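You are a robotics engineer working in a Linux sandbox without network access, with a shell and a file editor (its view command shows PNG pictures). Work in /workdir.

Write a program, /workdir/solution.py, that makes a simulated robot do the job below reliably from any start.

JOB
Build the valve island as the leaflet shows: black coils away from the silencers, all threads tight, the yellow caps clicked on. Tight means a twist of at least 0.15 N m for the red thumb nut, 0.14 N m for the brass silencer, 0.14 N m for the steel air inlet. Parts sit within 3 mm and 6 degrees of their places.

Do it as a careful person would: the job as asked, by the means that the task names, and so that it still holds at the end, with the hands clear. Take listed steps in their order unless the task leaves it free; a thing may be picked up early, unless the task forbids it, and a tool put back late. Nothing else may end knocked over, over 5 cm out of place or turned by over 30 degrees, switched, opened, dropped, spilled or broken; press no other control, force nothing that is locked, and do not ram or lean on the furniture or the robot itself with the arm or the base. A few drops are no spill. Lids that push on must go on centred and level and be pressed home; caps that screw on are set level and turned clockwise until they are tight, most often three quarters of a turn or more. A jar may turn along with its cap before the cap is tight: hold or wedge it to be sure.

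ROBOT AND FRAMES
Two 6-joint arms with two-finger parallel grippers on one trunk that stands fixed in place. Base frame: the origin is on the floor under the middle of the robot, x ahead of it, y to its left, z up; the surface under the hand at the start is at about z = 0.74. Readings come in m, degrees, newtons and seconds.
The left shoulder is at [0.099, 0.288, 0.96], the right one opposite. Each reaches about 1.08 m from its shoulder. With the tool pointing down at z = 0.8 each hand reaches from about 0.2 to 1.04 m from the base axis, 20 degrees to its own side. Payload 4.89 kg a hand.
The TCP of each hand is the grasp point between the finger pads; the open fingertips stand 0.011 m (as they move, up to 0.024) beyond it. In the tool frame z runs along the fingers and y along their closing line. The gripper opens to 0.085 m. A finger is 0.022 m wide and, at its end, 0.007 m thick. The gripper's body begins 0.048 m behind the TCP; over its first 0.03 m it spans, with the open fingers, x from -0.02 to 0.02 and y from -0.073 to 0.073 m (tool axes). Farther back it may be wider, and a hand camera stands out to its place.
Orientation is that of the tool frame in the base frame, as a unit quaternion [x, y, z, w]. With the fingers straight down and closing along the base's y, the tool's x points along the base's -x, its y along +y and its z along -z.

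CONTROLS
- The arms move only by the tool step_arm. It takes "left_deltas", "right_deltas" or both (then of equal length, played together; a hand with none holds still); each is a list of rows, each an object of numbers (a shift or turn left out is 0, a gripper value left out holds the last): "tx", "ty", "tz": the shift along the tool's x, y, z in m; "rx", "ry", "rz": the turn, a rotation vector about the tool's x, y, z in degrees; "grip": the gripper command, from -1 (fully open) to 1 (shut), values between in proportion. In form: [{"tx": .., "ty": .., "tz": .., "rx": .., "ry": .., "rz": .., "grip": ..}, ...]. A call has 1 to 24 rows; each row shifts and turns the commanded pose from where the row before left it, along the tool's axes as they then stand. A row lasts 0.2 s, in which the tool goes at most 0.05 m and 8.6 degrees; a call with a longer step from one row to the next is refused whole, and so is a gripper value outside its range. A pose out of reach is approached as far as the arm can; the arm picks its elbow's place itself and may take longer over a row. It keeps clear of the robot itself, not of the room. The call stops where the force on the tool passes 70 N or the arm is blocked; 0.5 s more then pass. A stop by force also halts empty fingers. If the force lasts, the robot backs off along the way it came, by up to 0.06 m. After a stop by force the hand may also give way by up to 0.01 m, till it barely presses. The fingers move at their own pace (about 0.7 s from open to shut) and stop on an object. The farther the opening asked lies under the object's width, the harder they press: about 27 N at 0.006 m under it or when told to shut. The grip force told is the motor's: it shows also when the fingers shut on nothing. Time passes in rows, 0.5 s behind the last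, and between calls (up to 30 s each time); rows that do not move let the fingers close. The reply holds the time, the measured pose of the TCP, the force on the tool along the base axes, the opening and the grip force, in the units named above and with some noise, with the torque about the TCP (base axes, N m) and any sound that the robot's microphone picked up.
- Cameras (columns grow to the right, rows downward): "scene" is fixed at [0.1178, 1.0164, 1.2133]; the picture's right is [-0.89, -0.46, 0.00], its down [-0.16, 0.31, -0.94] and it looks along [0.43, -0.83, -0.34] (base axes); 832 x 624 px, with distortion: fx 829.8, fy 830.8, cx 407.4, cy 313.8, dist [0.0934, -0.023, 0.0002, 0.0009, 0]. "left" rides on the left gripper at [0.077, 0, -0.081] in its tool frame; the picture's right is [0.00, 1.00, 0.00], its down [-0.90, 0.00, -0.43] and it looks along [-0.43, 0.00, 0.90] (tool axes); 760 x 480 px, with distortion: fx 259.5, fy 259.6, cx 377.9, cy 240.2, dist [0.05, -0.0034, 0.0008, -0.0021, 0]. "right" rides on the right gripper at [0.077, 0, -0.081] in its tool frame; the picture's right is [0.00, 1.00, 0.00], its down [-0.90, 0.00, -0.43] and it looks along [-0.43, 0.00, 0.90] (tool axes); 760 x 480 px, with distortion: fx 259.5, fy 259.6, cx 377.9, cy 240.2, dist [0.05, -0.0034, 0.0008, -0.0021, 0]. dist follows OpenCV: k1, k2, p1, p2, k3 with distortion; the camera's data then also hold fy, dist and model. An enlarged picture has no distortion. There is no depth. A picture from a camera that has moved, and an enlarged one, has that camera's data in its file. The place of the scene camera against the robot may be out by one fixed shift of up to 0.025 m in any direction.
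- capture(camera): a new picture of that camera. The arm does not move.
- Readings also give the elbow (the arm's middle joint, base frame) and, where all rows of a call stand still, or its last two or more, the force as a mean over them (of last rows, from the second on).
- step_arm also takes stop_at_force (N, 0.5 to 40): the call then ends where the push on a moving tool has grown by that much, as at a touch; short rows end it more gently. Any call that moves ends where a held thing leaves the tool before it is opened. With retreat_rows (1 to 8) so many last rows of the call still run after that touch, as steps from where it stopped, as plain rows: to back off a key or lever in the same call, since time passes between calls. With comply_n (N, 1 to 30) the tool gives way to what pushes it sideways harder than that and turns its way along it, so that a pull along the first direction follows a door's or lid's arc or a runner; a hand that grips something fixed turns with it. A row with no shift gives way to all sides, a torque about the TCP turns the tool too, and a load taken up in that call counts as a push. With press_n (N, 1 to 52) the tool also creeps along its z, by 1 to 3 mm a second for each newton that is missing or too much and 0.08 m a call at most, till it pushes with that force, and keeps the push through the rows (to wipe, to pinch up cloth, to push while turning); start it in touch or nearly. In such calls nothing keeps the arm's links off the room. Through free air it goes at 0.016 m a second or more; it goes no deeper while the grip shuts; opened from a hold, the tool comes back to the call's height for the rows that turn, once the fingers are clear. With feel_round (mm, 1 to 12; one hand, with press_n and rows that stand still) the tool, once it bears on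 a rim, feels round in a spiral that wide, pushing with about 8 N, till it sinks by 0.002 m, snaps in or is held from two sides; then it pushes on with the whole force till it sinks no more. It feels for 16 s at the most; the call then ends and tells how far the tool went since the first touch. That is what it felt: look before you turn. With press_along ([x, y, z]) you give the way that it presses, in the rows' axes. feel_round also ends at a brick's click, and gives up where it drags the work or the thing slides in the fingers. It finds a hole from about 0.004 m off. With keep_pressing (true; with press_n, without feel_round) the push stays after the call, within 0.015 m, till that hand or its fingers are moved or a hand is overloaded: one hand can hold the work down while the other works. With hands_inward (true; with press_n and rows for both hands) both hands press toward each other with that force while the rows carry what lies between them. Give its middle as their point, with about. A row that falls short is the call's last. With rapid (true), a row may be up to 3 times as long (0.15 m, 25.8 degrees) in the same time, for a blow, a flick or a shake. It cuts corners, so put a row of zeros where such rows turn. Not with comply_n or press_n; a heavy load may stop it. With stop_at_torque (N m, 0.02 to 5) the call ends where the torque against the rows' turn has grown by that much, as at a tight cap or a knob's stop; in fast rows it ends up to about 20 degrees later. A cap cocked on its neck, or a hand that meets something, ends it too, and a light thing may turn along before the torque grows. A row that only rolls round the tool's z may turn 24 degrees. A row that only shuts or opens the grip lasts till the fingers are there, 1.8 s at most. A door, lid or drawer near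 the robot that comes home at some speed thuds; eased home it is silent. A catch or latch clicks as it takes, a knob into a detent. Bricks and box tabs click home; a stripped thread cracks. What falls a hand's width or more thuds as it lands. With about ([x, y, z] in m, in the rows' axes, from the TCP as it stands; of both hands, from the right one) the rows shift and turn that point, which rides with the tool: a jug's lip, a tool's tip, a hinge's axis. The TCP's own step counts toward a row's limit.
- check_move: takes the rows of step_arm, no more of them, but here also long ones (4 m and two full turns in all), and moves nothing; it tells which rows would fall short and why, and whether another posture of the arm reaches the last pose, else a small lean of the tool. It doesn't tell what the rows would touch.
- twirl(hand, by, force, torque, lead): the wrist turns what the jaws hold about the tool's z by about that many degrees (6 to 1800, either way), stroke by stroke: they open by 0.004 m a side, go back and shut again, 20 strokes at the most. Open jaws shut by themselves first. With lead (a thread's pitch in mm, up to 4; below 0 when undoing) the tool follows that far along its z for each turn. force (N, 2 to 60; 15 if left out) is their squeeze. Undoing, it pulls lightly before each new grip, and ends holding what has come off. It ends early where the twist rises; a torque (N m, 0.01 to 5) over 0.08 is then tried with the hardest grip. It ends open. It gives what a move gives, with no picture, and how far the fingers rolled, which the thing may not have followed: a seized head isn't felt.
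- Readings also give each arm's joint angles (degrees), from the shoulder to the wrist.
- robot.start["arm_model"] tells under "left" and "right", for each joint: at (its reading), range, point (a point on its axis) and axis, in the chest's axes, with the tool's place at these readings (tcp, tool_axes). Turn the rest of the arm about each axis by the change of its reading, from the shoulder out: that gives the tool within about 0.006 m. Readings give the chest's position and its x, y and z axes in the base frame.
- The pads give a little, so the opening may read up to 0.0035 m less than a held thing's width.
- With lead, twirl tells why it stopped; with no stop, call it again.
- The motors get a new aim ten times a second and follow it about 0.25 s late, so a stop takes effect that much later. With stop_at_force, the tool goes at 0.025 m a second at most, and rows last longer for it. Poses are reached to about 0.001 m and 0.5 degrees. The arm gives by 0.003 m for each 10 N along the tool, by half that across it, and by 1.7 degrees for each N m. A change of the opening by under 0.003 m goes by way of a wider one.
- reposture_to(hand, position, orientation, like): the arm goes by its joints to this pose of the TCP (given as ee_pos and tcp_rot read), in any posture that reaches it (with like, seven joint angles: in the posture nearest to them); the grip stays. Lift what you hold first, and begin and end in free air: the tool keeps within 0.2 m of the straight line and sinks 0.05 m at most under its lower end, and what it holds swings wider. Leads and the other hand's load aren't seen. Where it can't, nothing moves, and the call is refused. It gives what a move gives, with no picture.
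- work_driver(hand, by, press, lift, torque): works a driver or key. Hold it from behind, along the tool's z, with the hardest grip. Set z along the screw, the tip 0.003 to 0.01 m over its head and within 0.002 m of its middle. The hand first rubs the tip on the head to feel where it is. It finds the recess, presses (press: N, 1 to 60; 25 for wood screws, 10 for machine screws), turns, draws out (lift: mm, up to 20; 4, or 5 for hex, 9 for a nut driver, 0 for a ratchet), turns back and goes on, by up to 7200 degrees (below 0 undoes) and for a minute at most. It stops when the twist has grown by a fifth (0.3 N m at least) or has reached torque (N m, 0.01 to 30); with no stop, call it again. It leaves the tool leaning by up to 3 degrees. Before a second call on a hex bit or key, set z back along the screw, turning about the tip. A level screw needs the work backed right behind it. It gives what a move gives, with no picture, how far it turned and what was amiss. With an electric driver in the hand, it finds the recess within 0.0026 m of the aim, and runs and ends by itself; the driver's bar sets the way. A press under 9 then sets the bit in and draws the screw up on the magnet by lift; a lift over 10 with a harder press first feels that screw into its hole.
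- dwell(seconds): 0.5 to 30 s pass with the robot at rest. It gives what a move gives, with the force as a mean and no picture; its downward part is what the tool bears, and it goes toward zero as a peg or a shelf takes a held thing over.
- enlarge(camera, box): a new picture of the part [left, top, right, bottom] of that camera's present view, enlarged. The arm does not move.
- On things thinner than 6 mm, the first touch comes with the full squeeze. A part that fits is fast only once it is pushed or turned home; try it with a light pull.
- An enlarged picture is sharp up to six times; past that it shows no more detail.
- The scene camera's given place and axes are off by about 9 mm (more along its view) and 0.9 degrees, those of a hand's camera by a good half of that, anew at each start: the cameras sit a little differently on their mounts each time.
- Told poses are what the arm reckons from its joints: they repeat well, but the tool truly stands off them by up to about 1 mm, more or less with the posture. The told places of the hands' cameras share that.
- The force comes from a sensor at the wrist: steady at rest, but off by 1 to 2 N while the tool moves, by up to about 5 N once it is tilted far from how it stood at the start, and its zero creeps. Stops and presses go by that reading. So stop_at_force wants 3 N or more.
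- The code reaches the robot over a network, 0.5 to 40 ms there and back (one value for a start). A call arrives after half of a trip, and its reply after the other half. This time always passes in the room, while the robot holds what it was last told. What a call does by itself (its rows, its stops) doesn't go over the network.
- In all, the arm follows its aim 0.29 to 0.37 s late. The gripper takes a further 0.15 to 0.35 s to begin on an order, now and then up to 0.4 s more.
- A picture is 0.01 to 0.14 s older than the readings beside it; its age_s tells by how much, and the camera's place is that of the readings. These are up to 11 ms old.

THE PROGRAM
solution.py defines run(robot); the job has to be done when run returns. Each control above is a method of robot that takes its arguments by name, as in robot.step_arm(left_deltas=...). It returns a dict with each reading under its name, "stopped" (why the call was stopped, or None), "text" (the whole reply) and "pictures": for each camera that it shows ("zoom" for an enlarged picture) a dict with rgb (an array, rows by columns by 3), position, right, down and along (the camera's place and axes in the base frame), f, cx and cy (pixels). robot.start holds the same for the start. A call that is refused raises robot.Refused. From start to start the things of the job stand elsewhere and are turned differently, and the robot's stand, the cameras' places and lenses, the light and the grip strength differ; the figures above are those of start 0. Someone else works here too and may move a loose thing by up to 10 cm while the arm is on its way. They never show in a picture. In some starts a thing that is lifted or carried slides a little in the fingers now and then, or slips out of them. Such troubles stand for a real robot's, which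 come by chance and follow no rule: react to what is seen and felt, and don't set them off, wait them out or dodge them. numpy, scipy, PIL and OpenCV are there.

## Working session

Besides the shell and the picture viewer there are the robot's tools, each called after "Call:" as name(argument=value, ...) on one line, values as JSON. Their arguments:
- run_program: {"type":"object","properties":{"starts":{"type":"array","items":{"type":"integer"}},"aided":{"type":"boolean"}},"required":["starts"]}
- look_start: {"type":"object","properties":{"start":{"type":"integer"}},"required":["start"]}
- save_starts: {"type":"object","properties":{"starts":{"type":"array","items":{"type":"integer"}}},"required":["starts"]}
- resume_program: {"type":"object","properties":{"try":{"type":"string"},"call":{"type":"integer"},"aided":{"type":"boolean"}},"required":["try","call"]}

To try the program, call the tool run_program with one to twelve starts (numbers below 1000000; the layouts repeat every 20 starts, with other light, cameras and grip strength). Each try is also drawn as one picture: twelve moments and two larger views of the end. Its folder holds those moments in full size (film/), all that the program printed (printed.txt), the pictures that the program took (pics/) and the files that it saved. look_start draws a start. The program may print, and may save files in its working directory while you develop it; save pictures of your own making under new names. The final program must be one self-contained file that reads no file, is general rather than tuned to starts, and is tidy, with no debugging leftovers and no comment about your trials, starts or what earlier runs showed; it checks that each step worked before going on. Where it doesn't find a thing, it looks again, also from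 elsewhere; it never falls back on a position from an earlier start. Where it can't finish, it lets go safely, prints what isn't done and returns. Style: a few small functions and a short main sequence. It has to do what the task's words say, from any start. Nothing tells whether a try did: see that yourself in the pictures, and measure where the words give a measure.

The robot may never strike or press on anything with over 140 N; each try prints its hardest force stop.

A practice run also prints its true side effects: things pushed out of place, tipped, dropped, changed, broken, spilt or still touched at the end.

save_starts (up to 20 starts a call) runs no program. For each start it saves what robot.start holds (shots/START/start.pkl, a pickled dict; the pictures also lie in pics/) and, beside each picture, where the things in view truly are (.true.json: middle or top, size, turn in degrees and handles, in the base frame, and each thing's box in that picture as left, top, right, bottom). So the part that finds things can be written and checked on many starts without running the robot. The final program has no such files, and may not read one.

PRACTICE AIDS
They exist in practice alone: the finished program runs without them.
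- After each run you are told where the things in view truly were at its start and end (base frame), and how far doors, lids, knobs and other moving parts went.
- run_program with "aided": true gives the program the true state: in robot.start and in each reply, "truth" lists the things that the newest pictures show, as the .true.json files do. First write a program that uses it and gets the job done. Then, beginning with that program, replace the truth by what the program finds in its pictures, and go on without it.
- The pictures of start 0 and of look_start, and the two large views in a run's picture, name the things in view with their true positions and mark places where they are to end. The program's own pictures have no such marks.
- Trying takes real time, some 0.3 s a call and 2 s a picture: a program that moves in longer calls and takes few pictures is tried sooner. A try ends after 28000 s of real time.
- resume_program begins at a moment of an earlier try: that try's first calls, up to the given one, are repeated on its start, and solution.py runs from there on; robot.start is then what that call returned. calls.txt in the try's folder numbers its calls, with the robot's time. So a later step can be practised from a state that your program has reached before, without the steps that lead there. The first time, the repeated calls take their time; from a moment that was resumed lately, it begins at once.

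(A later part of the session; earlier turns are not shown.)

```bash
cd /workdir; ls; cat build.sh; wc -l src/*; cat src/a_geometry.py
```

```text
build.sh
calibs.pkl
col.py
core.py
dev.py
geo.py
geo2.py
geo3.py
geo4.py
grip_view.py
leaf.py
lib0.py
mont.py
mos.py
pics
runs
shots
solution.py
src
start0
t1.py
tile.py
view
#!/bin/bash
cd /workdir; cat src/[a-y]_*.py > core.py
  193 src/a_geometry.py
  115 src/b_parts.py
  201 src/c_vision.py
  509 total
"""Builds the valve island of the leaflet: fittings, gaskets, blocks, clamp bar, thumb nuts, signal caps.

Every thing is described by a few convex solids. The same description serves to find the thing in the
hand cameras' pictures, to fit its pose there, and to keep the gripper clear of it.
Poses are 4 x 4 matrices in metres; the shapes are written in millimetres.
"""
from dataclasses import dataclass, field
from functools import cached_property, lru_cache
from itertools import product

import cv2
import numpy as np
from numpy.linalg import inv, norm
from scipy.optimize import least_squares
from scipy.spatial import ConvexHull, cKDTree
from scipy.spatial.transform import Rotation

MM = 0.001
TABLE = 0.74
UP = np.array([0.0, 0.0, 1.0])


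# ---------------------------------------------------------------- poses

def frame(position=(0, 0, 0), axes=None):
    pose = np.eye(4)
    pose[:3, 3] = position
    if axes is not None:
        pose[:3, :3] = axes
    return pose


def shift(x=0.0, y=0.0, z=0.0):
    return frame((x, y, z))


def spin(vector):
    """Turn by a rotation vector in radians."""
    return frame(axes=cv2.Rodrigues(np.asarray(vector, float))[0])


def turn(x=0.0, y=0.0, z=0.0):
    """Turn by a rotation vector in degrees."""
    return spin(np.radians([x, y, z]))


def swing(old, new):
    """The smallest turn that takes one direction to another."""
    axis = np.cross(old, new)
    return spin(unit(axis) * np.arctan2(norm(axis), np.dot(old, new)))


def carry(pose, points):
    return np.asarray(points) @ pose[:3, :3].T + pose[:3, 3]


def unit(vectors):
    return vectors / (norm(vectors, axis=-1, keepdims=True) + 1e-12)


def heading(vector):
    return np.degrees(np.arctan2(vector[1], vector[0]))


def angle_between(first, second):
    return np.degrees(Rotation.from_matrix(first[:3, :3].T @ second[:3, :3]).magnitude())


def tilt(pose):
    return np.degrees(np.arccos(np.clip(pose[2, 2], -1, 1)))


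def apart(first, second):
    return norm(first[:3, 3] - second[:3, 3])


# ---------------------------------------------------------------- shapes

class Solid:
    """The convex hull of some points, in one paint."""

    def __init__(self, points, paint):
        self.points, self.paint = np.asarray(points, float), paint
        self.hull = ConvexHull(self.points)
        self.planes = np.unique(self.hull.equations.round(6), axis=0)
        self.middle = self.points.mean(0)
        self.radius = norm(self.points - self.middle, axis=1).max()

    def distance(self, points):
        """Negative inside; never more than the true distance."""
        return (points @ self.planes[:, :3].T + self.planes[:, 3]).max(1)

    def hides(self, eye, points):
        room = -(self.planes[:, :3] @ eye + self.planes[:, 3] + 0.2 * MM)
        rate = (points - eye) @ self.planes[:, :3].T + 1e-12
        enter = np.where(rate < 0, room / rate, 0).max(1)
        return enter < np.where(rate > 0, room / rate, 1).min(1).clip(max=1)

    @cached_property
    def edges(self):
        """Rows of point, direction, the two faces' normals and length, all along the edges."""
        normals, rows = self.hull.equations[:, :3], []
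        for face, k in product(range(len(normals)), range(3)):
            other = self.hull.neighbors[face, k]
            if other > face and normals[face] @ normals[other] < 0.9999:
                a, b = self.points[np.delete(self.hull.simplices[face], k)]
                count = int(np.ceil(norm(b - a) / (2.5 * MM)))
                rows += [[*(a + (b - a) * (i + 0.5) / count), *unit(b - a), *normals[face], *normals[other],
                          norm(b - a) / count] for i in range(count)]
        return np.array(rows)

    @cached_property
    def skin(self):
        """Rows of point and normal, strewn over the faces."""
        a, b, c = self.points[self.hull.simplices].transpose(1, 0, 2)
        areas = np.cumsum(norm(np.cross(b - a, c - a), axis=1) / 2)
        order = np.arange(int(areas[-1] / (3 * MM) ** 2) + 1) + 0.5
        face = np.searchsorted(areas, order / len(order) * areas[-1])
        u, v = np.sqrt(order * 0.7548777 % 1)[:, None], (order * 0.5698403 % 1)[:, None]
        points = a[face] * (1 - u) + b[face] * u * (1 - v) + c[face] * u * v
        return np.hstack([points, self.hull.equations[face, :3]])


def box(x, y, z, paint):
    return Solid(np.array(list(product(x, y, z))) * MM, paint)


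def lathe(profile, paint, x=0, y=0):
    """A round solid from (radius, height) pairs."""
    ring = np.exp(2j * np.pi * np.arange(24) / 24) * 1.004
    return Solid(np.array([(x + r * p.real, y + r * p.imag, z) for r, z in profile for p in ring]) * MM, paint)


def disc(radius, x, y, z, paint=None):
    """A round mark or the mouth of a hole."""
    return lathe([(radius, z - 0.05), (radius, z + 0.05)], paint, x, y)


class Model:
    """Solids that move as one."""

    def __init__(self, solids):
        self.solids = solids
        self.points = np.vstack([s.points for s in solids])
        self.middle = (self.points.min(0) + self.points.max(0)) / 2
        self.radius = norm(self.points - self.middle, axis=1).max()

    @cached_property
    def edges(self):
        return np.vstack([s.edges for s in self.solids])

    @cached_property
    def skin(self):
        return np.vstack([s.skin for s in self.solids])

    @cached_property
    def paints(self):
        return np.concatenate([[s.paint or ""] * len(s.skin) for s in self.solids])

    @cached_property
    def cloud(self):
        return np.vstack([self.edges[:, :3], self.skin[:, :3]])

    def moved(self, pose):
        return Model([Solid(carry(pose, s.points), s.paint) for s in self.solids])

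    def seen(self, eye, points):
        rays, seen = unit(points - eye), np.ones(len(points), bool)
        for solid in self.solids:
            near = np.flatnonzero(norm(np.cross(solid.middle - eye, rays), axis=1) < solid.radius)
            seen[near] &= ~solid.hides(eye, points[near])
        return seen

    def outline(self, pose, eye, most=900):
        """Points on the edges that show from eye, the direction across each, and the length each stands for."""
        eye = carry(inv(pose), eye)
        points, along, left, right, length = np.split(self.edges, [3, 6, 9, 12], axis=1)
        facing = ((eye - points) * left).sum(1) > 0, ((eye - points) * right).sum(1) > 0
        crease = (left * right).sum(1) < 0.75
        keep = np.flatnonzero((facing[0] != facing[1]) | (facing[0] & crease))
        keep = keep[::len(keep) // most + 1]
        keep = keep[self.seen(eye, points[keep])]
        across = unit(np.cross(along[keep], eye - points[keep]))
        return carry(pose, points[keep]), across @ pose[:3, :3].T, length[keep, 0]

    def faces(self, pose, eye, most=250):
        """Points on the painted faces that show from eye, their paints, and how squarely they show."""
        eye = carry(inv(pose), eye)
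        facing = (unit(eye - self.skin[:, :3]) * self.skin[:, 3:]).sum(1)
        keep = np.flatnonzero((facing > 0.1) & (self.paints != ""))
        keep = keep[::len(keep) // most + 1]
        keep = keep[self.seen(eye, self.skin[keep, :3])]
        return carry(pose, self.skin[keep, :3]), self.paints[keep], facing[keep]
```

```bash
cd /workdir; cat src/b_parts.py; cat src/c_vision.py
```

```text
# ---------------------------------------------------------------- the things of the job

@dataclass(eq=False)
class Kind:
    """A sort of thing. Its own frame has z up and the origin under its middle."""
    name: str
    solids: list
    paint: str                  # the colour that gives it away
    rests: tuple = ()           # turns into the ways it can lie, besides upright
    repeat: int = 360           # it looks the same after this turn about its z; 0 if it is round
    flips: bool = False         # top and bottom are alike

    def __post_init__(self):
        self.model = Model(self.solids)
        self.size = np.ptp(self.model.points, axis=0)

    def resting(self, rest):
        """The pose in which it lies that way, with its middle over the origin."""
        middle = carry(rest, self.model.middle)
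        return shift(-middle[0], -middle[1], -carry(rest, self.model.points)[:, 2].min()) @ rest


@dataclass(eq=False)
class Thing:
    kind: Kind
    pose: np.ndarray
    score: float = 0.0

    @property
    def middle(self):
        return carry(self.pose, self.kind.model.middle)

    @property
    def cloud(self):
        return carry(self.pose, self.kind.model.cloud)


def block(*solids):
    feet = [disc(3.2, 0, y, 0) for y in (-22, 22)]
    return [box((-10, 10), (-36, 36), (0, 12), "metal"), *feet, *solids]


def valve(paint):
    return block(box((-10, 10), (-36, 16), (12, 30), paint), box((-10, 10), (16, 36), (12, 30), "grey"),
                 disc(3.5, 0, -28, 30.5), lathe([(3.5, 30), (3.5, 38), (2.5, 39)], "metal", 0, 26))


STATIONS = (-72, -36, 0, 36, 72)
STUDS = (-110, 110)
NIPPLES = (-72, 0, 72)
NIPPLE_ROW = -62
PLATE = 28
ON_A_SIDE = (turn(y=90), turn(y=-90), turn(y=180))
ROLLED = (turn(x=90), turn(x=180))

PORTS = Model([disc(3.25, x, y, PLATE) for x in STATIONS for y in (-11, 0, 11)])
MANIFOLD = Kind("manifold", [
    box((-125, 125), (-85, 45), (0, PLATE), "metal"), *PORTS.solids,
    *[lathe([(2.5, PLATE), (2.5, PLATE + 13), (1.6, PLATE + 14.5)], None, x, y) for x in STATIONS for y in (-22, 22)],
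    *[lathe([(3, PLATE), (3, 88.5), (2, 90)], None, x, 0) for x in STUDS],
    *[lathe([(5, PLATE), (5, PLATE + 8), (4, PLATE + 10)], "brass", x, NIPPLE_ROW) for x in NIPPLES]], "metal")
GASKET_MAT = Kind("gasket mat", [box((-110, 110), (-125, 125), (0, 8), "grey")], "grey")
PEG_MAT = Kind("peg mat", [
    box((-130, 130), (-115, 115), (0, 8), "grey"),
    *[lathe([(2.5, 8), (2.5, 13), (1.5, 15)], None, x, y) for x in (-55, 5, 65) for y in (-32, 28, 88)]], "grey")
LEAFLET = Kind("leaflet", [Solid(np.array([(x, y, z) for x, z in ((0, 0), (170, 245), (170, 0))
                                           for y in (-212, 212)]) * MM, "grey")], "grey")

GASKET = Kind("gasket", [box((-10, 10), (-36, 36), (0, 5), "green"),
                         *[disc(3.2, 0, y, 5) for y in (-22, -11, 0, 11, 22)]], "green", (), 180, True)
RED_VALVE = Kind("red valve", valve("red"), "red", ON_A_SIDE)
BLUE_VALVE = Kind("blue valve", valve("blue"), "blue", ON_A_SIDE)
BLANK = Kind("blanking block", block(box((-10, 10), (-36, 36), (12, 30), "grey")), "pale", ON_A_SIDE, 180)
BAR = Kind("clamp bar", [box((-7, 7), (-120, 120), (0, 12), "teal"),
                         *[disc(3.6, 0, y, z) for y in STUDS for z in (0, 12)]], "teal", ON_A_SIDE[:1], 180, True)
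SILENCER = Kind("silencer", [lathe([(11, 0), (11, 11)], "brass"), lathe([(9.5, 11), (7, 34)], "brass"),
                             disc(5, 0, 0, 0)], "brass", ROLLED, 0)
INLET = Kind("air inlet", [lathe([(11, 0), (11, 11)], "metal"), lathe([(8, 11), (8, 27)], "metal"),
                           lathe([(7.5, 27), (7.5, 31)], "blue"), disc(3.5, 0, 0, 31), disc(5, 0, 0, 0)],
             "blue", ROLLED, 0)
NUT = Kind("thumb nut", [lathe([(12, 0), (12, 11)], "red"), disc(3.3, 0, 0, 11), disc(3.3, 0, 0, 0)],
           "red", (turn(x=30), turn(x=60), turn(x=90)), 0, True)
CAP = Kind("signal cap", [lathe([(9, 0), (9, 20)], "yellow"), lathe([(4.5, 20), (4.5, 25)], "yellow"),
                          disc(3.6, 0, 0, 0)], "yellow", ROLLED, 0)
LOOSE = (GASKET, RED_VALVE, BLUE_VALVE, BAR, SILENCER, CAP, NUT, INLET, BLANK)


# ---------------------------------------------------------------- the gripper

WIDE_OPEN = 0.085


def fingertip(opening):
    """How far the fingertips stand beyond the TCP at this opening."""
    return np.sqrt(0.0575 ** 2 - (opening / 2 - 0.0057) ** 2) - 0.033


@lru_cache(maxsize=None)
def fingers(opening_mm):
    """Fingers, links and palm in the tool frame."""
    gap, tip = opening_mm / 2, fingertip(opening_mm * MM) / MM
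    outlines = [(11, [(gap, tip), (gap + 7.5, tip), (gap + 7.5, tip - 38), (gap, tip - 38)]),
                (11, [(gap, tip - 6), (gap + 12, tip - 6), (gap + 14, tip - 9), (gap + 14, tip - 38), (gap, tip - 38)]),
                (14, [(gap, tip - 33), (gap + 14, tip - 33), (gap + 33, tip - 38), (gap + 33, tip - 50),
                      (66, -58), (66, -88), (10, -80)]),
                (20, [(gap, tip - 52), (gap + 12, tip - 52), (22, -80), (6, -80)]),
                (20, [(0, -48), (24, -48), (42, -75), (42, -92), (0, -92)])]
    return [Solid(np.array([(x, side * y, z) for x in (-half, half) for y, z in outline]) * MM, None)
            for half, outline in outlines for side in (-1, 1)]


WRIST = [lathe([(38, -90), (45, -180), (62, -200), (62, -300)], None),
         box((30, 100), (-15, 15), (-118, -72), None), box((-55, -30), (-20, 20), (-116, -74), None)]


# ---------------------------------------------------------------- pictures

TABLE_BLUE = np.array([0.83, 1.0, 1.187])
FREE = np.array([0.02, 0.02, 0.01, 0.3, 0.3, 0.3])      # how far a fit may shift (m) and turn (rad) a thing
FLAT = np.array([0.02, 0.02, 1e-5, 1e-5, 1e-5, 0.3])


def ramp(values, low, high):
    return np.clip((values - low) / (high - low), 0, 1)


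def paint_match(rgb, paint):
    """From 0 to 1: how well white-balanced colours agree with a paint."""
    mean = rgb.mean(-1) + 4
    red, blue = (rgb[..., 0] - rgb[..., 1]) / mean, (rgb[..., 2] - rgb[..., 1]) / mean
    if paint == "red":
        return ramp(red + blue, 0.1, 0.3) * ramp(red, 0.1, 0.25)
    if paint == "blue":
        return ramp(0.524 * red + 0.476 * blue, 0.035, 0.075) * ramp(blue - red, 0.15, 0.3)
    if paint in ("green", "teal"):
        greener = ramp(blue / np.minimum(red, -0.01), 0.35, 0.55)
        return ramp(-red, 0.22, 0.36) * ramp(-blue, -0.1, 0) * (greener if paint == "green" else 1 - greener)
    if paint in ("yellow", "brass"):
        browner = ramp(-red / np.minimum(blue, -0.01), 0.3, 0.5)
        warm = ramp(-blue, 0.15, 0.35) * ramp(red, -0.1, 0) * ramp(red + blue, 0.3, 0.1)
        return warm * (0.6 + 0.4 * (browner if paint == "brass" else 1 - browner))
    tint = ramp(abs(red + blue), 0.16, 0.08)
    return tint * ramp(abs(blue - red), *((0.6, 0.45) if paint == "metal" else (0.25, 0.13)))


class View:
    """A picture with its pinhole camera; clear marks the pixels that are not covered by the gripper."""

    def __init__(self, rgb, clear, pose, focal, centre):
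        self.rgb, self.clear, self.pose, self.focal, self.centre = rgb, clear, pose, focal, np.array(centre)

    @property
    def eye(self):
        return self.pose[:3, 3]

    def project(self, points):
        seen = (points - self.eye) @ self.pose[:3, :3]
        return seen[..., :2] / np.maximum(seen[..., 2:], 1e-3) * self.focal + self.centre

    def cast(self, pixels, height):
        """Where the rays of these pixels reach that height."""
        flat = (np.asarray(pixels, float) - self.centre) / self.focal
        rays = flat @ self.pose[:3, :2].T + self.pose[:3, 2]
        return self.eye + rays * (height - self.eye[2]) / rays[..., 2:]

    def pixel_size(self, point):
        return (point - self.eye) @ self.pose[:3, 2] / self.focal

    def sample(self, image, points):
        pixels = self.project(points).astype(np.float32).reshape(len(points), -1, 2)
        return cv2.remap(image, pixels, None, cv2.INTER_LINEAR).reshape(points.shape[:-1] + image.shape[2:])

    def shows(self, points):
        return self.sample(self.clear, points) == 255

    def colours(self, points):
        return self.sample(self.rgb, points)

    def cover(self, mask, solids, pose, value, margin):
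        """Draws the solids' silhouettes into the mask, wider by the margin (pixels)."""
        for solid in solids:
            outline = cv2.convexHull(self.project(carry(pose, solid.points)).clip(-9999, 9999).astype(np.int32))
            cv2.fillConvexPoly(mask, outline, value)
            cv2.polylines(mask, [outline], True, value, 2 * margin + 1)

    def edge_offsets(self, points, across, reach):
        """For each point, how far across lies the likeliest edge, and how plain it is (0 to 1)."""
        pixel = self.pixel_size(points.mean(0))
        steps = np.arange(-int(reach / pixel) - 3, int(reach / pixel) + 4) * pixel
        colours = self.colours(points[:, None] + across[:, None] * steps[:, None])
        slope = norm(colours[:, 2:] - colours[:, :-2], axis=2) / (colours.mean((1, 2))[:, None] + 30)
        before, here, after, steps = slope[:, :-2], slope[:, 1:-1], slope[:, 2:], steps[2:-2]
        plain = here ** 2 / (here ** 2 + 0.08 ** 2) * (here >= before) * (here > after)
        best = (plain * here ** 0.3 * np.exp(-(steps / max(reach, pixel)) ** 2)).argmax(1)
        before, here, after, plain = (a[np.arange(len(best)), best] for a in (before, here, after, plain))
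        between = 0.5 * (after - before) / np.maximum(2 * here - before - after, 1e-6)
        return steps[best] + between.clip(-0.5, 0.5) * pixel, plain


def refine(model, pose, views, freedom=FREE, reach=0.004, axes=np.eye(3)):
    """Moves the pose till the model's edges lie on those in the views. Freedom is along and about the axes."""
    moved = np.zeros(6)
    for reach in np.geomspace(reach, 0.0006, 8):
        middle, rows, offsets, weights = carry(pose, model.middle), [], [], []
        for view in views:
            points, across, length = model.outline(pose, view.eye)
            offset, plain = view.edge_offsets(points, across, reach)
            rows.append(np.hstack([across @ axes, np.cross(points - middle, across) @ axes]))
            offsets.append(offset)
            weights.append(plain * view.shows(points) * length / 0.01 / (view.pixel_size(middle) + reach / 4) ** 2)
        rows, offsets, weights, step = np.vstack(rows), np.hstack(offsets), np.hstack(weights), np.zeros(6)
        for _ in range(4):
            weighted = rows.T * weights / (1 + ((offsets - rows @ step) / (reach / 2)) ** 2) ** 2
            step = np.linalg.solve(weighted @ rows + np.diag(freedom ** -2), weighted @ offsets - moved / freedom ** 2)
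        moved += step
        pose = frame(middle + axes @ step[:3]) @ spin(axes @ step[3:]) @ frame(-middle) @ pose
    return pose


def agreement(model, pose, view):
    """From 0 to 1: how well edges and colours bear the pose out; and the share of the model that is in view."""
    points, across, length = model.outline(pose, view.eye)
    shown = length * view.shows(points)
    if shown.sum() < 0.15 * length.sum():
        return 0.0, 0.0
    slack = max(0.7 * MM, view.pixel_size(points.mean(0)))
    offset, plain = view.edge_offsets(points, across, slack)
    edges = np.average(plain * np.exp(-0.5 * (offset / slack) ** 2), weights=shown)
    points, paints, facing = model.faces(pose, view.eye)
    colours, facing = view.colours(points), facing * view.shows(points) + 1e-6
    matches = [np.average(paint_match(colours[paints == p], p), weights=facing[paints == p]) for p in set(paints)]
    return edges * np.mean(matches), shown.sum() / length.sum()


def score(model, pose, views):
    values, shares = np.transpose([agreement(model, pose, view) for view in views])
    return values @ shares / max(shares.sum(), 0.7)


class TopView(View):
    """Views redrawn as seen straight down from eye, true at one height; where they overlap, the first wins."""

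    def __init__(self, views, eye, middle, half, pixel):
        size, focal = int(2 * half / pixel), (eye[2] - middle[2]) / pixel
        centre = size / 2 + (eye - middle)[:2] * (1, -1) / pixel
        super().__init__(np.zeros((size, size, 3), np.float32), np.zeros((size, size), np.uint8),
                         frame(eye, np.diag([1.0, -1.0, -1.0])), focal, centre)
        ground = self.cast(np.dstack(np.meshgrid(np.arange(size), np.arange(size))), middle[2])
        self.pixel, self.maps = pixel, {}
        source = np.zeros((size, size), np.uint8)
        for number, view in enumerate(views, 1):
            new = view.shows(ground) & (source == 0)
            smooth = cv2.GaussianBlur(view.rgb, (0, 0), 0.4 * pixel / view.pixel_size(middle).clip(0.1 * MM))
            self.rgb[new], source[new] = view.sample(smooth, ground)[new], number
        self.clear[(source > 0) & (cv2.morphologyEx(source, cv2.MORPH_GRADIENT, np.ones((3, 3))) == 0)] = 255

    def map(self, key):
        """For a paint, where it is; for a number, where edges cross that eighth of a half turn."""
        if key not in self.maps:
            if isinstance(key, str):
                found = paint_match(self.rgb, key)
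            else:
                c, s = np.float32([np.cos(key * np.pi / 8), np.sin(key * np.pi / 8)])
                dx, dy = cv2.Sobel(self.rgb, -1, 1, 0), cv2.Sobel(self.rgb, -1, 0, 1)
                slope = (norm(c * dx + s * dy, axis=2) - norm(c * dy - s * dx, axis=2)).clip(0)
                found = cv2.GaussianBlur(slope / (slope + 0.5 * self.rgb.mean(2) + 15) * (self.clear > 0), (0, 0), 0.9)
            self.maps[key] = found.astype(np.float32) * (self.clear > 0)
        return self.maps[key]

    def tally(self, keys, points, weights, reach):
        """The weighted mean of the points' maps, for every shift of the points by up to reach pixels."""
        total = np.zeros((2 * reach + 1, 2 * reach + 1), np.float32)
        corners = self.project(points).round().astype(int).clip(reach, len(self.clear) - reach - 1) - reach
        for key, (u, v), weight in zip(keys, corners, np.float32(weights / weights.sum())):
            total += weight * self.map(key)[v:v + len(total), u:u + len(total)]
        return total

    def best_shift(self, model, pose, reach):
        """The pose slid by up to reach to where it agrees best, and a measure of that."""
        reach = int(reach / self.pixel)
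        points, across, length = model.outline(pose, self.eye, 200)
        ways = self.project(points + across * MM) - self.project(points)
        eighths = np.round(np.arctan2(ways[:, 1], ways[:, 0]) / np.pi * 8).astype(int) % 8
        total = self.tally(eighths.tolist(), points, length, reach)
        points, paints, facing = model.faces(pose, self.eye, 60)
        share = {paint: facing[paints == paint].sum() for paint in set(paints)}
        total *= self.tally(paints.tolist(), points, facing / [share[paint] for paint in paints], reach)
        v, u = np.unravel_index(total.argmax(), total.shape)
        return total[v, u], shift((u - reach) * self.pixel, (reach - v) * self.pixel) @ pose


def search(kind, spot, reach, views, yaws=(-180, 180)):
    """The best match for a thing of this kind that lies within reach of the spot, on the spot's level."""
    big = kind.model.radius > 0.1
    pixel = (2 if big else 1) * MM
    eye = views[0].eye if kind in LOOSE else spot + 30 * UP
    level = spot + UP * kind.solids[0].points[:, 2].max() * (kind is not LEAFLET)
    top = TopView(views, eye, level, reach + kind.model.radius * 1.2 + 0.01, pixel)
    guesses = []
    for rest in (np.eye(4), *kind.rests):
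        span = kind.repeat if tilt(rest) % 180 < 1 else 360
        turns = np.arange(yaws[0], min(yaws[1], yaws[0] + span + 0.1), np.degrees(3.5 * pixel / kind.model.radius))
        guesses.append(max((top.best_shift(kind.model, frame(spot) @ turn(z=yaw) @ kind.resting(rest), reach)
                            for yaw in turns), key=lambda guess: guess[0]))
    things = []
    for measure, pose in guesses:
        if measure >= 0.6 * max(guess[0] for guess in guesses):
            near = [view for view in views if view.shows(carry(pose, kind.model.edges[::9, :3])).mean() > 0.2]
            pose = refine(kind.model, pose, near or views, RESTING if kind in LOOSE else FLAT, 4 * pixel)
            things.append(Thing(kind, pose, score(kind.model, pose, near or views)))
    return max(things, key=lambda thing: thing.score)


RESTING = np.array([0.02, 0.02, 0.002, 0.1, 0.1, 0.3])
```

```bash
cd /workdir; cat t1.py; cat dev.py; cat lib0.py; cat geo4.py
```

```text
from dev import *
from core import *
import time,sys
def mk(pic,gain=None):
    C=np.column_stack([pic['right'],pic['down'],pic['along']]); C=Rot.from_matrix(C).as_matrix()
    rgb=cv2.GaussianBlur(pic['rgb'].astype(np.float32),(0,0),0.8)
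    px=rgb[::4,::4].reshape(-1,3)+1; blue=px[(px[:,2]>1.25*px[:,0])&(px[:,2]<1.9*px[:,0])]
    rgb*=np.float32(TABLE_BLUE/np.median(blue/blue[:,1:2],0))
    told=frame(pic['tcp'][0],C)
    v=View(rgb,np.full(rgb.shape[:2],255,np.uint8),told@MOUNT,pic['f'],(pic['cx'],pic['cy'])); v.told=told
    v.cover(v.clear,fingers(85),frame(*pic['tcp']),0,6)
    return v
MOUNT=frame(np.array([[0,1,0],[-0.903,0,-0.43],[-0.43,0,0.903]])@[0.077,0,-0.081])
def calib(s,side,man,ims=None):
    ov=[mk(load(s,f'o_{side}{i}')) for i in range(4)]
    cs=[mk(load(s,f'c_{side}{i}')) for i in range(4)]
    cs+=[v for v in ov if v.shows(carry(man,PORTS.points[::48])).all()]
    obs=[]; D=np.array([s.middle for s in PORTS.solids])
    for v in cs:
        y=heading(man[:,0])
        t=search(MANIFOLD,carry(man,MANIFOLD.model.middle*[1,1,0]),0.03,[v],(y-4,y+4))
        T=refine(MANIFOLD.model,t.pose,[v],np.array([.02,.02,.02,.02,.02,.3]),0.005)
        T=refine(PORTS,T,[v],np.array([.02,.02,.02,.02,.02,.3]),0.0015)
        obs.append((v,v.project(carry(T,D)),v.shows(carry(T,D)),score(MANIFOLD.model,T,[v])))
        if ims is not None: ims.append(overlay(v,[(MANIFOLD.model,T)]))
    def un(x): return MOUNT@frame(x[:3])@spin(x[3:6]), man@frame(x[6:9])@spin([0,0,x[9]])
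    def res(x):
        m,T=un(x); out=[]
        for v,uv,ok,_ in obs:
            v.pose=v.told@m; out.append(((v.project(carry(T,D))-uv)*v.pixel_size(T[:3,3]))[ok].ravel()/0.0002)
        return np.concatenate(out+[x[3:6]/0.004,x[8:9]/0.0003])
    r=least_squares(res,np.zeros(10),loss='soft_l1',x_scale=0.01)
    m,T=un(r.x)
    for v in ov: v.pose=v.told@m
    return m,T,ov,r,[o[3] for o in obs]
if __name__=='__main__':
  out={}
  for s in sorted(RUNS):
    t0=time.time()
    tm=[t for t in truth(s) if 'manifold' in t['name']][0]; Tm=frame(tm['centre'][:2]+[0.74])@turn(z=tm['yaw'])@shift(0,0.026)
    best=[]
    for side,sg in (('left',1),('right',-1)):
        ov=[mk(load(s,f'o_{side}{i}')) for i in (3,2,0,1)]
        best.append(search(MANIFOLD,np.array([0.65,sg*0.1,0.74]),0.25,ov))
    man=max(best,key=lambda t:t.score)
    o=f'{s} {best[0].score:.2f} {best[1].score:.2f} err {apart(man.pose,Tm)*1e3:.0f} {angle_between(man.pose,Tm):.0f} t={time.time()-t0:.1f}'
    for side in ('left','right'):
        ims=[]
        m,T,ov,r,sc=calib(s,side,man.pose,ims); out[s,side]=(m,T)
        o+=f' | {np.round((inv(Tm)@T)[:3,3]*1e3,1)} {heading((inv(Tm)@T)[:,0]):.2f} rms {np.std(r.fun)*0.2:.2f} min {min(sc):.2f}'
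    print(o,f'{time.time()-t0:.1f}')
  pickle.dump(out,open('calibs.pkl','wb')); show(ims[:4],2)
import pickle, glob, json, numpy as np, cv2
from scipy.spatial.transform import Rotation as Rot
np.set_printoptions(precision=4, suppress=True, linewidth=170)
RUNS={int(d.split('start')[1]):d for d in glob.glob('/workdir/runs/00[67]_start*')}
def load(s,name): return pickle.load(open(f'{RUNS[s]}/{name}.pkl','rb'))
def truth(s):
    T={}
    for c in ['scene','right','left']:
        for t in json.load(open(f'/workdir/shots/{s%20}/pics/000_{c}.true.json'))['things']:
            T[(t['name'],tuple(t['centre']))]=t
    return list(T.values())
def grid(ims,cols):
    H=max(i.shape[0] for i in ims);W=max(i.shape[1] for i in ims)
    ims=[np.pad(i,((0,H-i.shape[0]+2),(0,W-i.shape[1]+2),(0,0))) for i in ims]
    while len(ims)%cols: ims.append(np.zeros_like(ims[0]))
    return np.vstack([np.hstack(ims[i:i+cols]) for i in range(0,len(ims),cols)])
def show(ims,cols,name='t'): cv2.imwrite(f'/workdir/view/{name}.png',grid([np.clip(i,0,255).astype(np.uint8) for i in ims],cols)[:,:,::-1])

def overlay(view, items, centre=None, half=None, size=300):
    """items: (model,pose); crop around centre"""
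    im=np.clip(view.rgb,0,255).astype(np.uint8); k=1; o=np.zeros(2)
    if centre is not None:
        c=view.project(np.array(centre)); h=half/view.pixel_size(np.array(centre)); k=size/(2*h); o=c-h
        im=cv2.warpAffine(im,np.array([[k,0,-k*o[0]],[0,k,-k*o[1]]]),(size,size),flags=cv2.INTER_CUBIC)
    im=np.ascontiguousarray(im)
    for m,T in items:
        P,_,_=m.outline(T,view.eye,3000)
        for (u,v),s in zip((view.project(P)-o)*k,view.shows(P)):
            if 0<=u<im.shape[1]-1 and 0<=v<im.shape[0]-1: im[int(round(v)),int(round(u))]=(0,255,0) if s else (255,0,255)
    return im
import numpy as np, cv2, os, pickle, time, sys
from scipy.spatial.transform import Rotation as Rot

def down(yaw=0.0, pitch=0.0):
    """fingers down; yaw about base z; camera is on the tool's +x side"""
    return Rot.from_euler('z', yaw, degrees=True).as_matrix() @ np.diag([-1.,1,-1]) @ Rot.from_euler('y', pitch, degrees=True).as_matrix()

class Arm:
    def __init__(s, robot, side):
        s.robot, s.side = robot, side
        s.take(robot.start)
    def take(s, r):
        s.r = r
        s.p = np.array(r[s.side+'_ee_pos']); s.R = Rot.from_quat(r[s.side+'_tcp_rot']).as_matrix()
        return r
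    def rows(s, p, R, step=0.045, turn=8.0):
        rv = Rot.from_matrix(s.R.T @ R).as_rotvec()
        n = int(max(1, np.ceil(np.linalg.norm(p - s.p)/step), np.ceil(np.degrees(np.linalg.norm(rv))/turn)))
        out = []
        for i in range(n):
            Ri = s.R @ Rot.from_rotvec(rv*i/n).as_matrix()
            t = Ri.T @ (p - s.p)/n
            out.append(dict(zip(['tx','ty','tz','rx','ry','rz'], map(float, [*t, *np.degrees(rv/n)]))))
        return out
    def go(s, p, R=None, step=0.045, turn=8.0, **kw):
        rows = s.rows(np.array(p, float), s.R if R is None else R, step, turn)
        for i in range(0, len(rows), 24):
            r = s.take(s.robot.step_arm(**{s.side+'_deltas': rows[i:i+24]}, **kw))
            if r['stopped']: print('stopped', r['stopped']); break
        return r
    def grip(s, g):
        return s.take(s.robot.step_arm(**{s.side+'_deltas': [{'grip': g}]}))

def keep(name, pic):
    pickle.dump(pic, open(name+'.pkl','wb'))
    cv2.imwrite(name+'.png', pic['rgb'][:,:,::-1])

def project(pic, P):
    d = np.asarray(P, float) - pic['position']
    x, y, z = d@pic['right'], d@pic['down'], d@pic['along']
    x, y = x/z, y/z
    if 'dist' in pic:
        k1,k2,p1,p2,k3 = pic['dist']; r2 = x*x+y*y; f = 1+k1*r2+k2*r2*r2
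        x, y = x*f+2*p1*x*y+p2*(r2+2*x*x), y*f+p1*(r2+2*y*y)+2*p2*x*y
    return np.stack([x*pic['f']+pic['cx'], y*pic.get('fy',pic['f'])+pic['cy']], -1)

def zoom_at(arm, P, half, name=None):
    c = arm.robot.start['pictures'][arm.side]
    R0 = Rot.from_quat(arm.robot.start[arm.side+'_tcp_rot']).as_matrix(); p0 = np.array(arm.robot.start[arm.side+'_ee_pos'])
    D = arm.R @ R0.T
    cam = dict(c, position=arm.p + D@(c['position']-p0), right=D@c['right'], down=D@c['down'], along=D@c['along'])
    u, v = project(cam, P); h = half*c['f']/((np.array(P)-cam['position'])@cam['along']); w = h*760/480
    h=min(h,239); w=min(w,379)
    u = np.clip(u, w, 759-w); v = np.clip(v, h, 479-h)
    r = arm.robot.enlarge(camera=arm.side, box=[int(u-w), int(v-h), int(u+w), int(v+h)])
    pic = r['pictures']['zoom']; pic['tcp'] = (arm.p, arm.R)
    if name: keep(name, pic)
    return pic

def view_from(arm, P, dist, yaw, pitch):
    R = down(yaw, pitch)
    cam = np.array([0.077,0,-0.081]); along = np.array([-0.43,0,0.9]); dn = np.array([-0.9,0,-0.43])
    aim = along - 0.25*dn; aim /= np.linalg.norm(aim)
    return arm.go(np.array(P) - R@(cam + aim*dist), R)
from dev import *
from geo import dots, back
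from geo3 import sub, DOTS
from scipy.optimize import least_squares
from scipy.spatial import cKDTree
from itertools import product
import sys
M,man,log=pickle.load(open(sys.argv[1]+'/log.pkl','rb'))
Rm=Rot.from_euler('z',man['yaw'],degrees=True).as_matrix()
obs=[]
for pic in log:
    d=dots(pic); P=((back(pic,d[:,:2],0.768)-M)@Rm); best=None
    for a,b in product(range(len(P)),range(15)):
        sh=P[a]-DOTS[b]
        if np.linalg.norm(sh)>0.012: continue
        dist,idx=cKDTree(DOTS).query(P-sh); n=(dist<0.002)
        sc=len(set(idx[n]))-100*np.linalg.norm(sh)-dist[n].mean()*100
        if best is None or sc>best[0]: best=(sc,idx,n)
    _,idx,n=best
    obs.append((pic,sub(pic,d[n,:2],d[n,2]),DOTS[idx[n]]))
cam=lambda pic:np.column_stack([pic['right'],pic['down'],pic['along']])
C0=Rot.from_matrix([o[0]['tcp'][1].T@cam(o[0]) for o in obs]).mean().as_matrix()
def one(x,o,mode,dp=np.zeros(3)):
    pic,uv,D=o; C=cam(pic); Rt=C@C0.T
    p={'cam':pic['position'],'tcp':pic['tcp'][0]+Rt@[0.077,0,-0.081],'cmd':pic['cmd'][0]+Rt@[0.077,0,-0.081]}[mode]
    p=p+Rt@x[:3]+dp; C=C@Rot.from_rotvec(x[3:6]).as_matrix()
    q=(D@(Rot.from_euler('z',x[9]).as_matrix()@Rm).T+M+x[6:9]-p)@C
    return (np.stack([q[:,0]/q[:,2]*pic['f']+pic['cx'],q[:,1]/q[:,2]*pic['f']+pic['cy']],1)-uv).ravel()
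out={}
for mode in ['cam','tcp','cmd']:
    x=least_squares(lambda x:np.concatenate([one(x,o,mode) for o in obs]),np.zeros(10),loss='soft_l1',f_scale=0.3,x_scale=0.01).x
    print(mode,x[:3]*1e3,np.degrees(x[3:6]),x[6:9]*1e3,np.degrees(x[9]))
    out[mode]=[least_squares(lambda dp:one(x,o,mode,dp),np.zeros(3),loss='soft_l1',f_scale=0.2,x_scale=0.01) for o in obs]
f=lambda v:' '.join(f'{a:5.2f}' for a in v*1e3)
for i,o in enumerate(obs):
    pic=o[0]
    print(i,len(o[1]),'|'.join(f(out[m][i].x) for m in out),f'e {np.std(out["tcp"][i].fun):.2f}','told-cmd',f(pic['tcp'][0]-pic['cmd'][0]),'settle',f(pic['tcp'][0]-pic['first']),np.round(Rot.from_matrix(cam(pic)@C0.T@pic['cmd'][1].T).as_rotvec(degrees=True),2))
```

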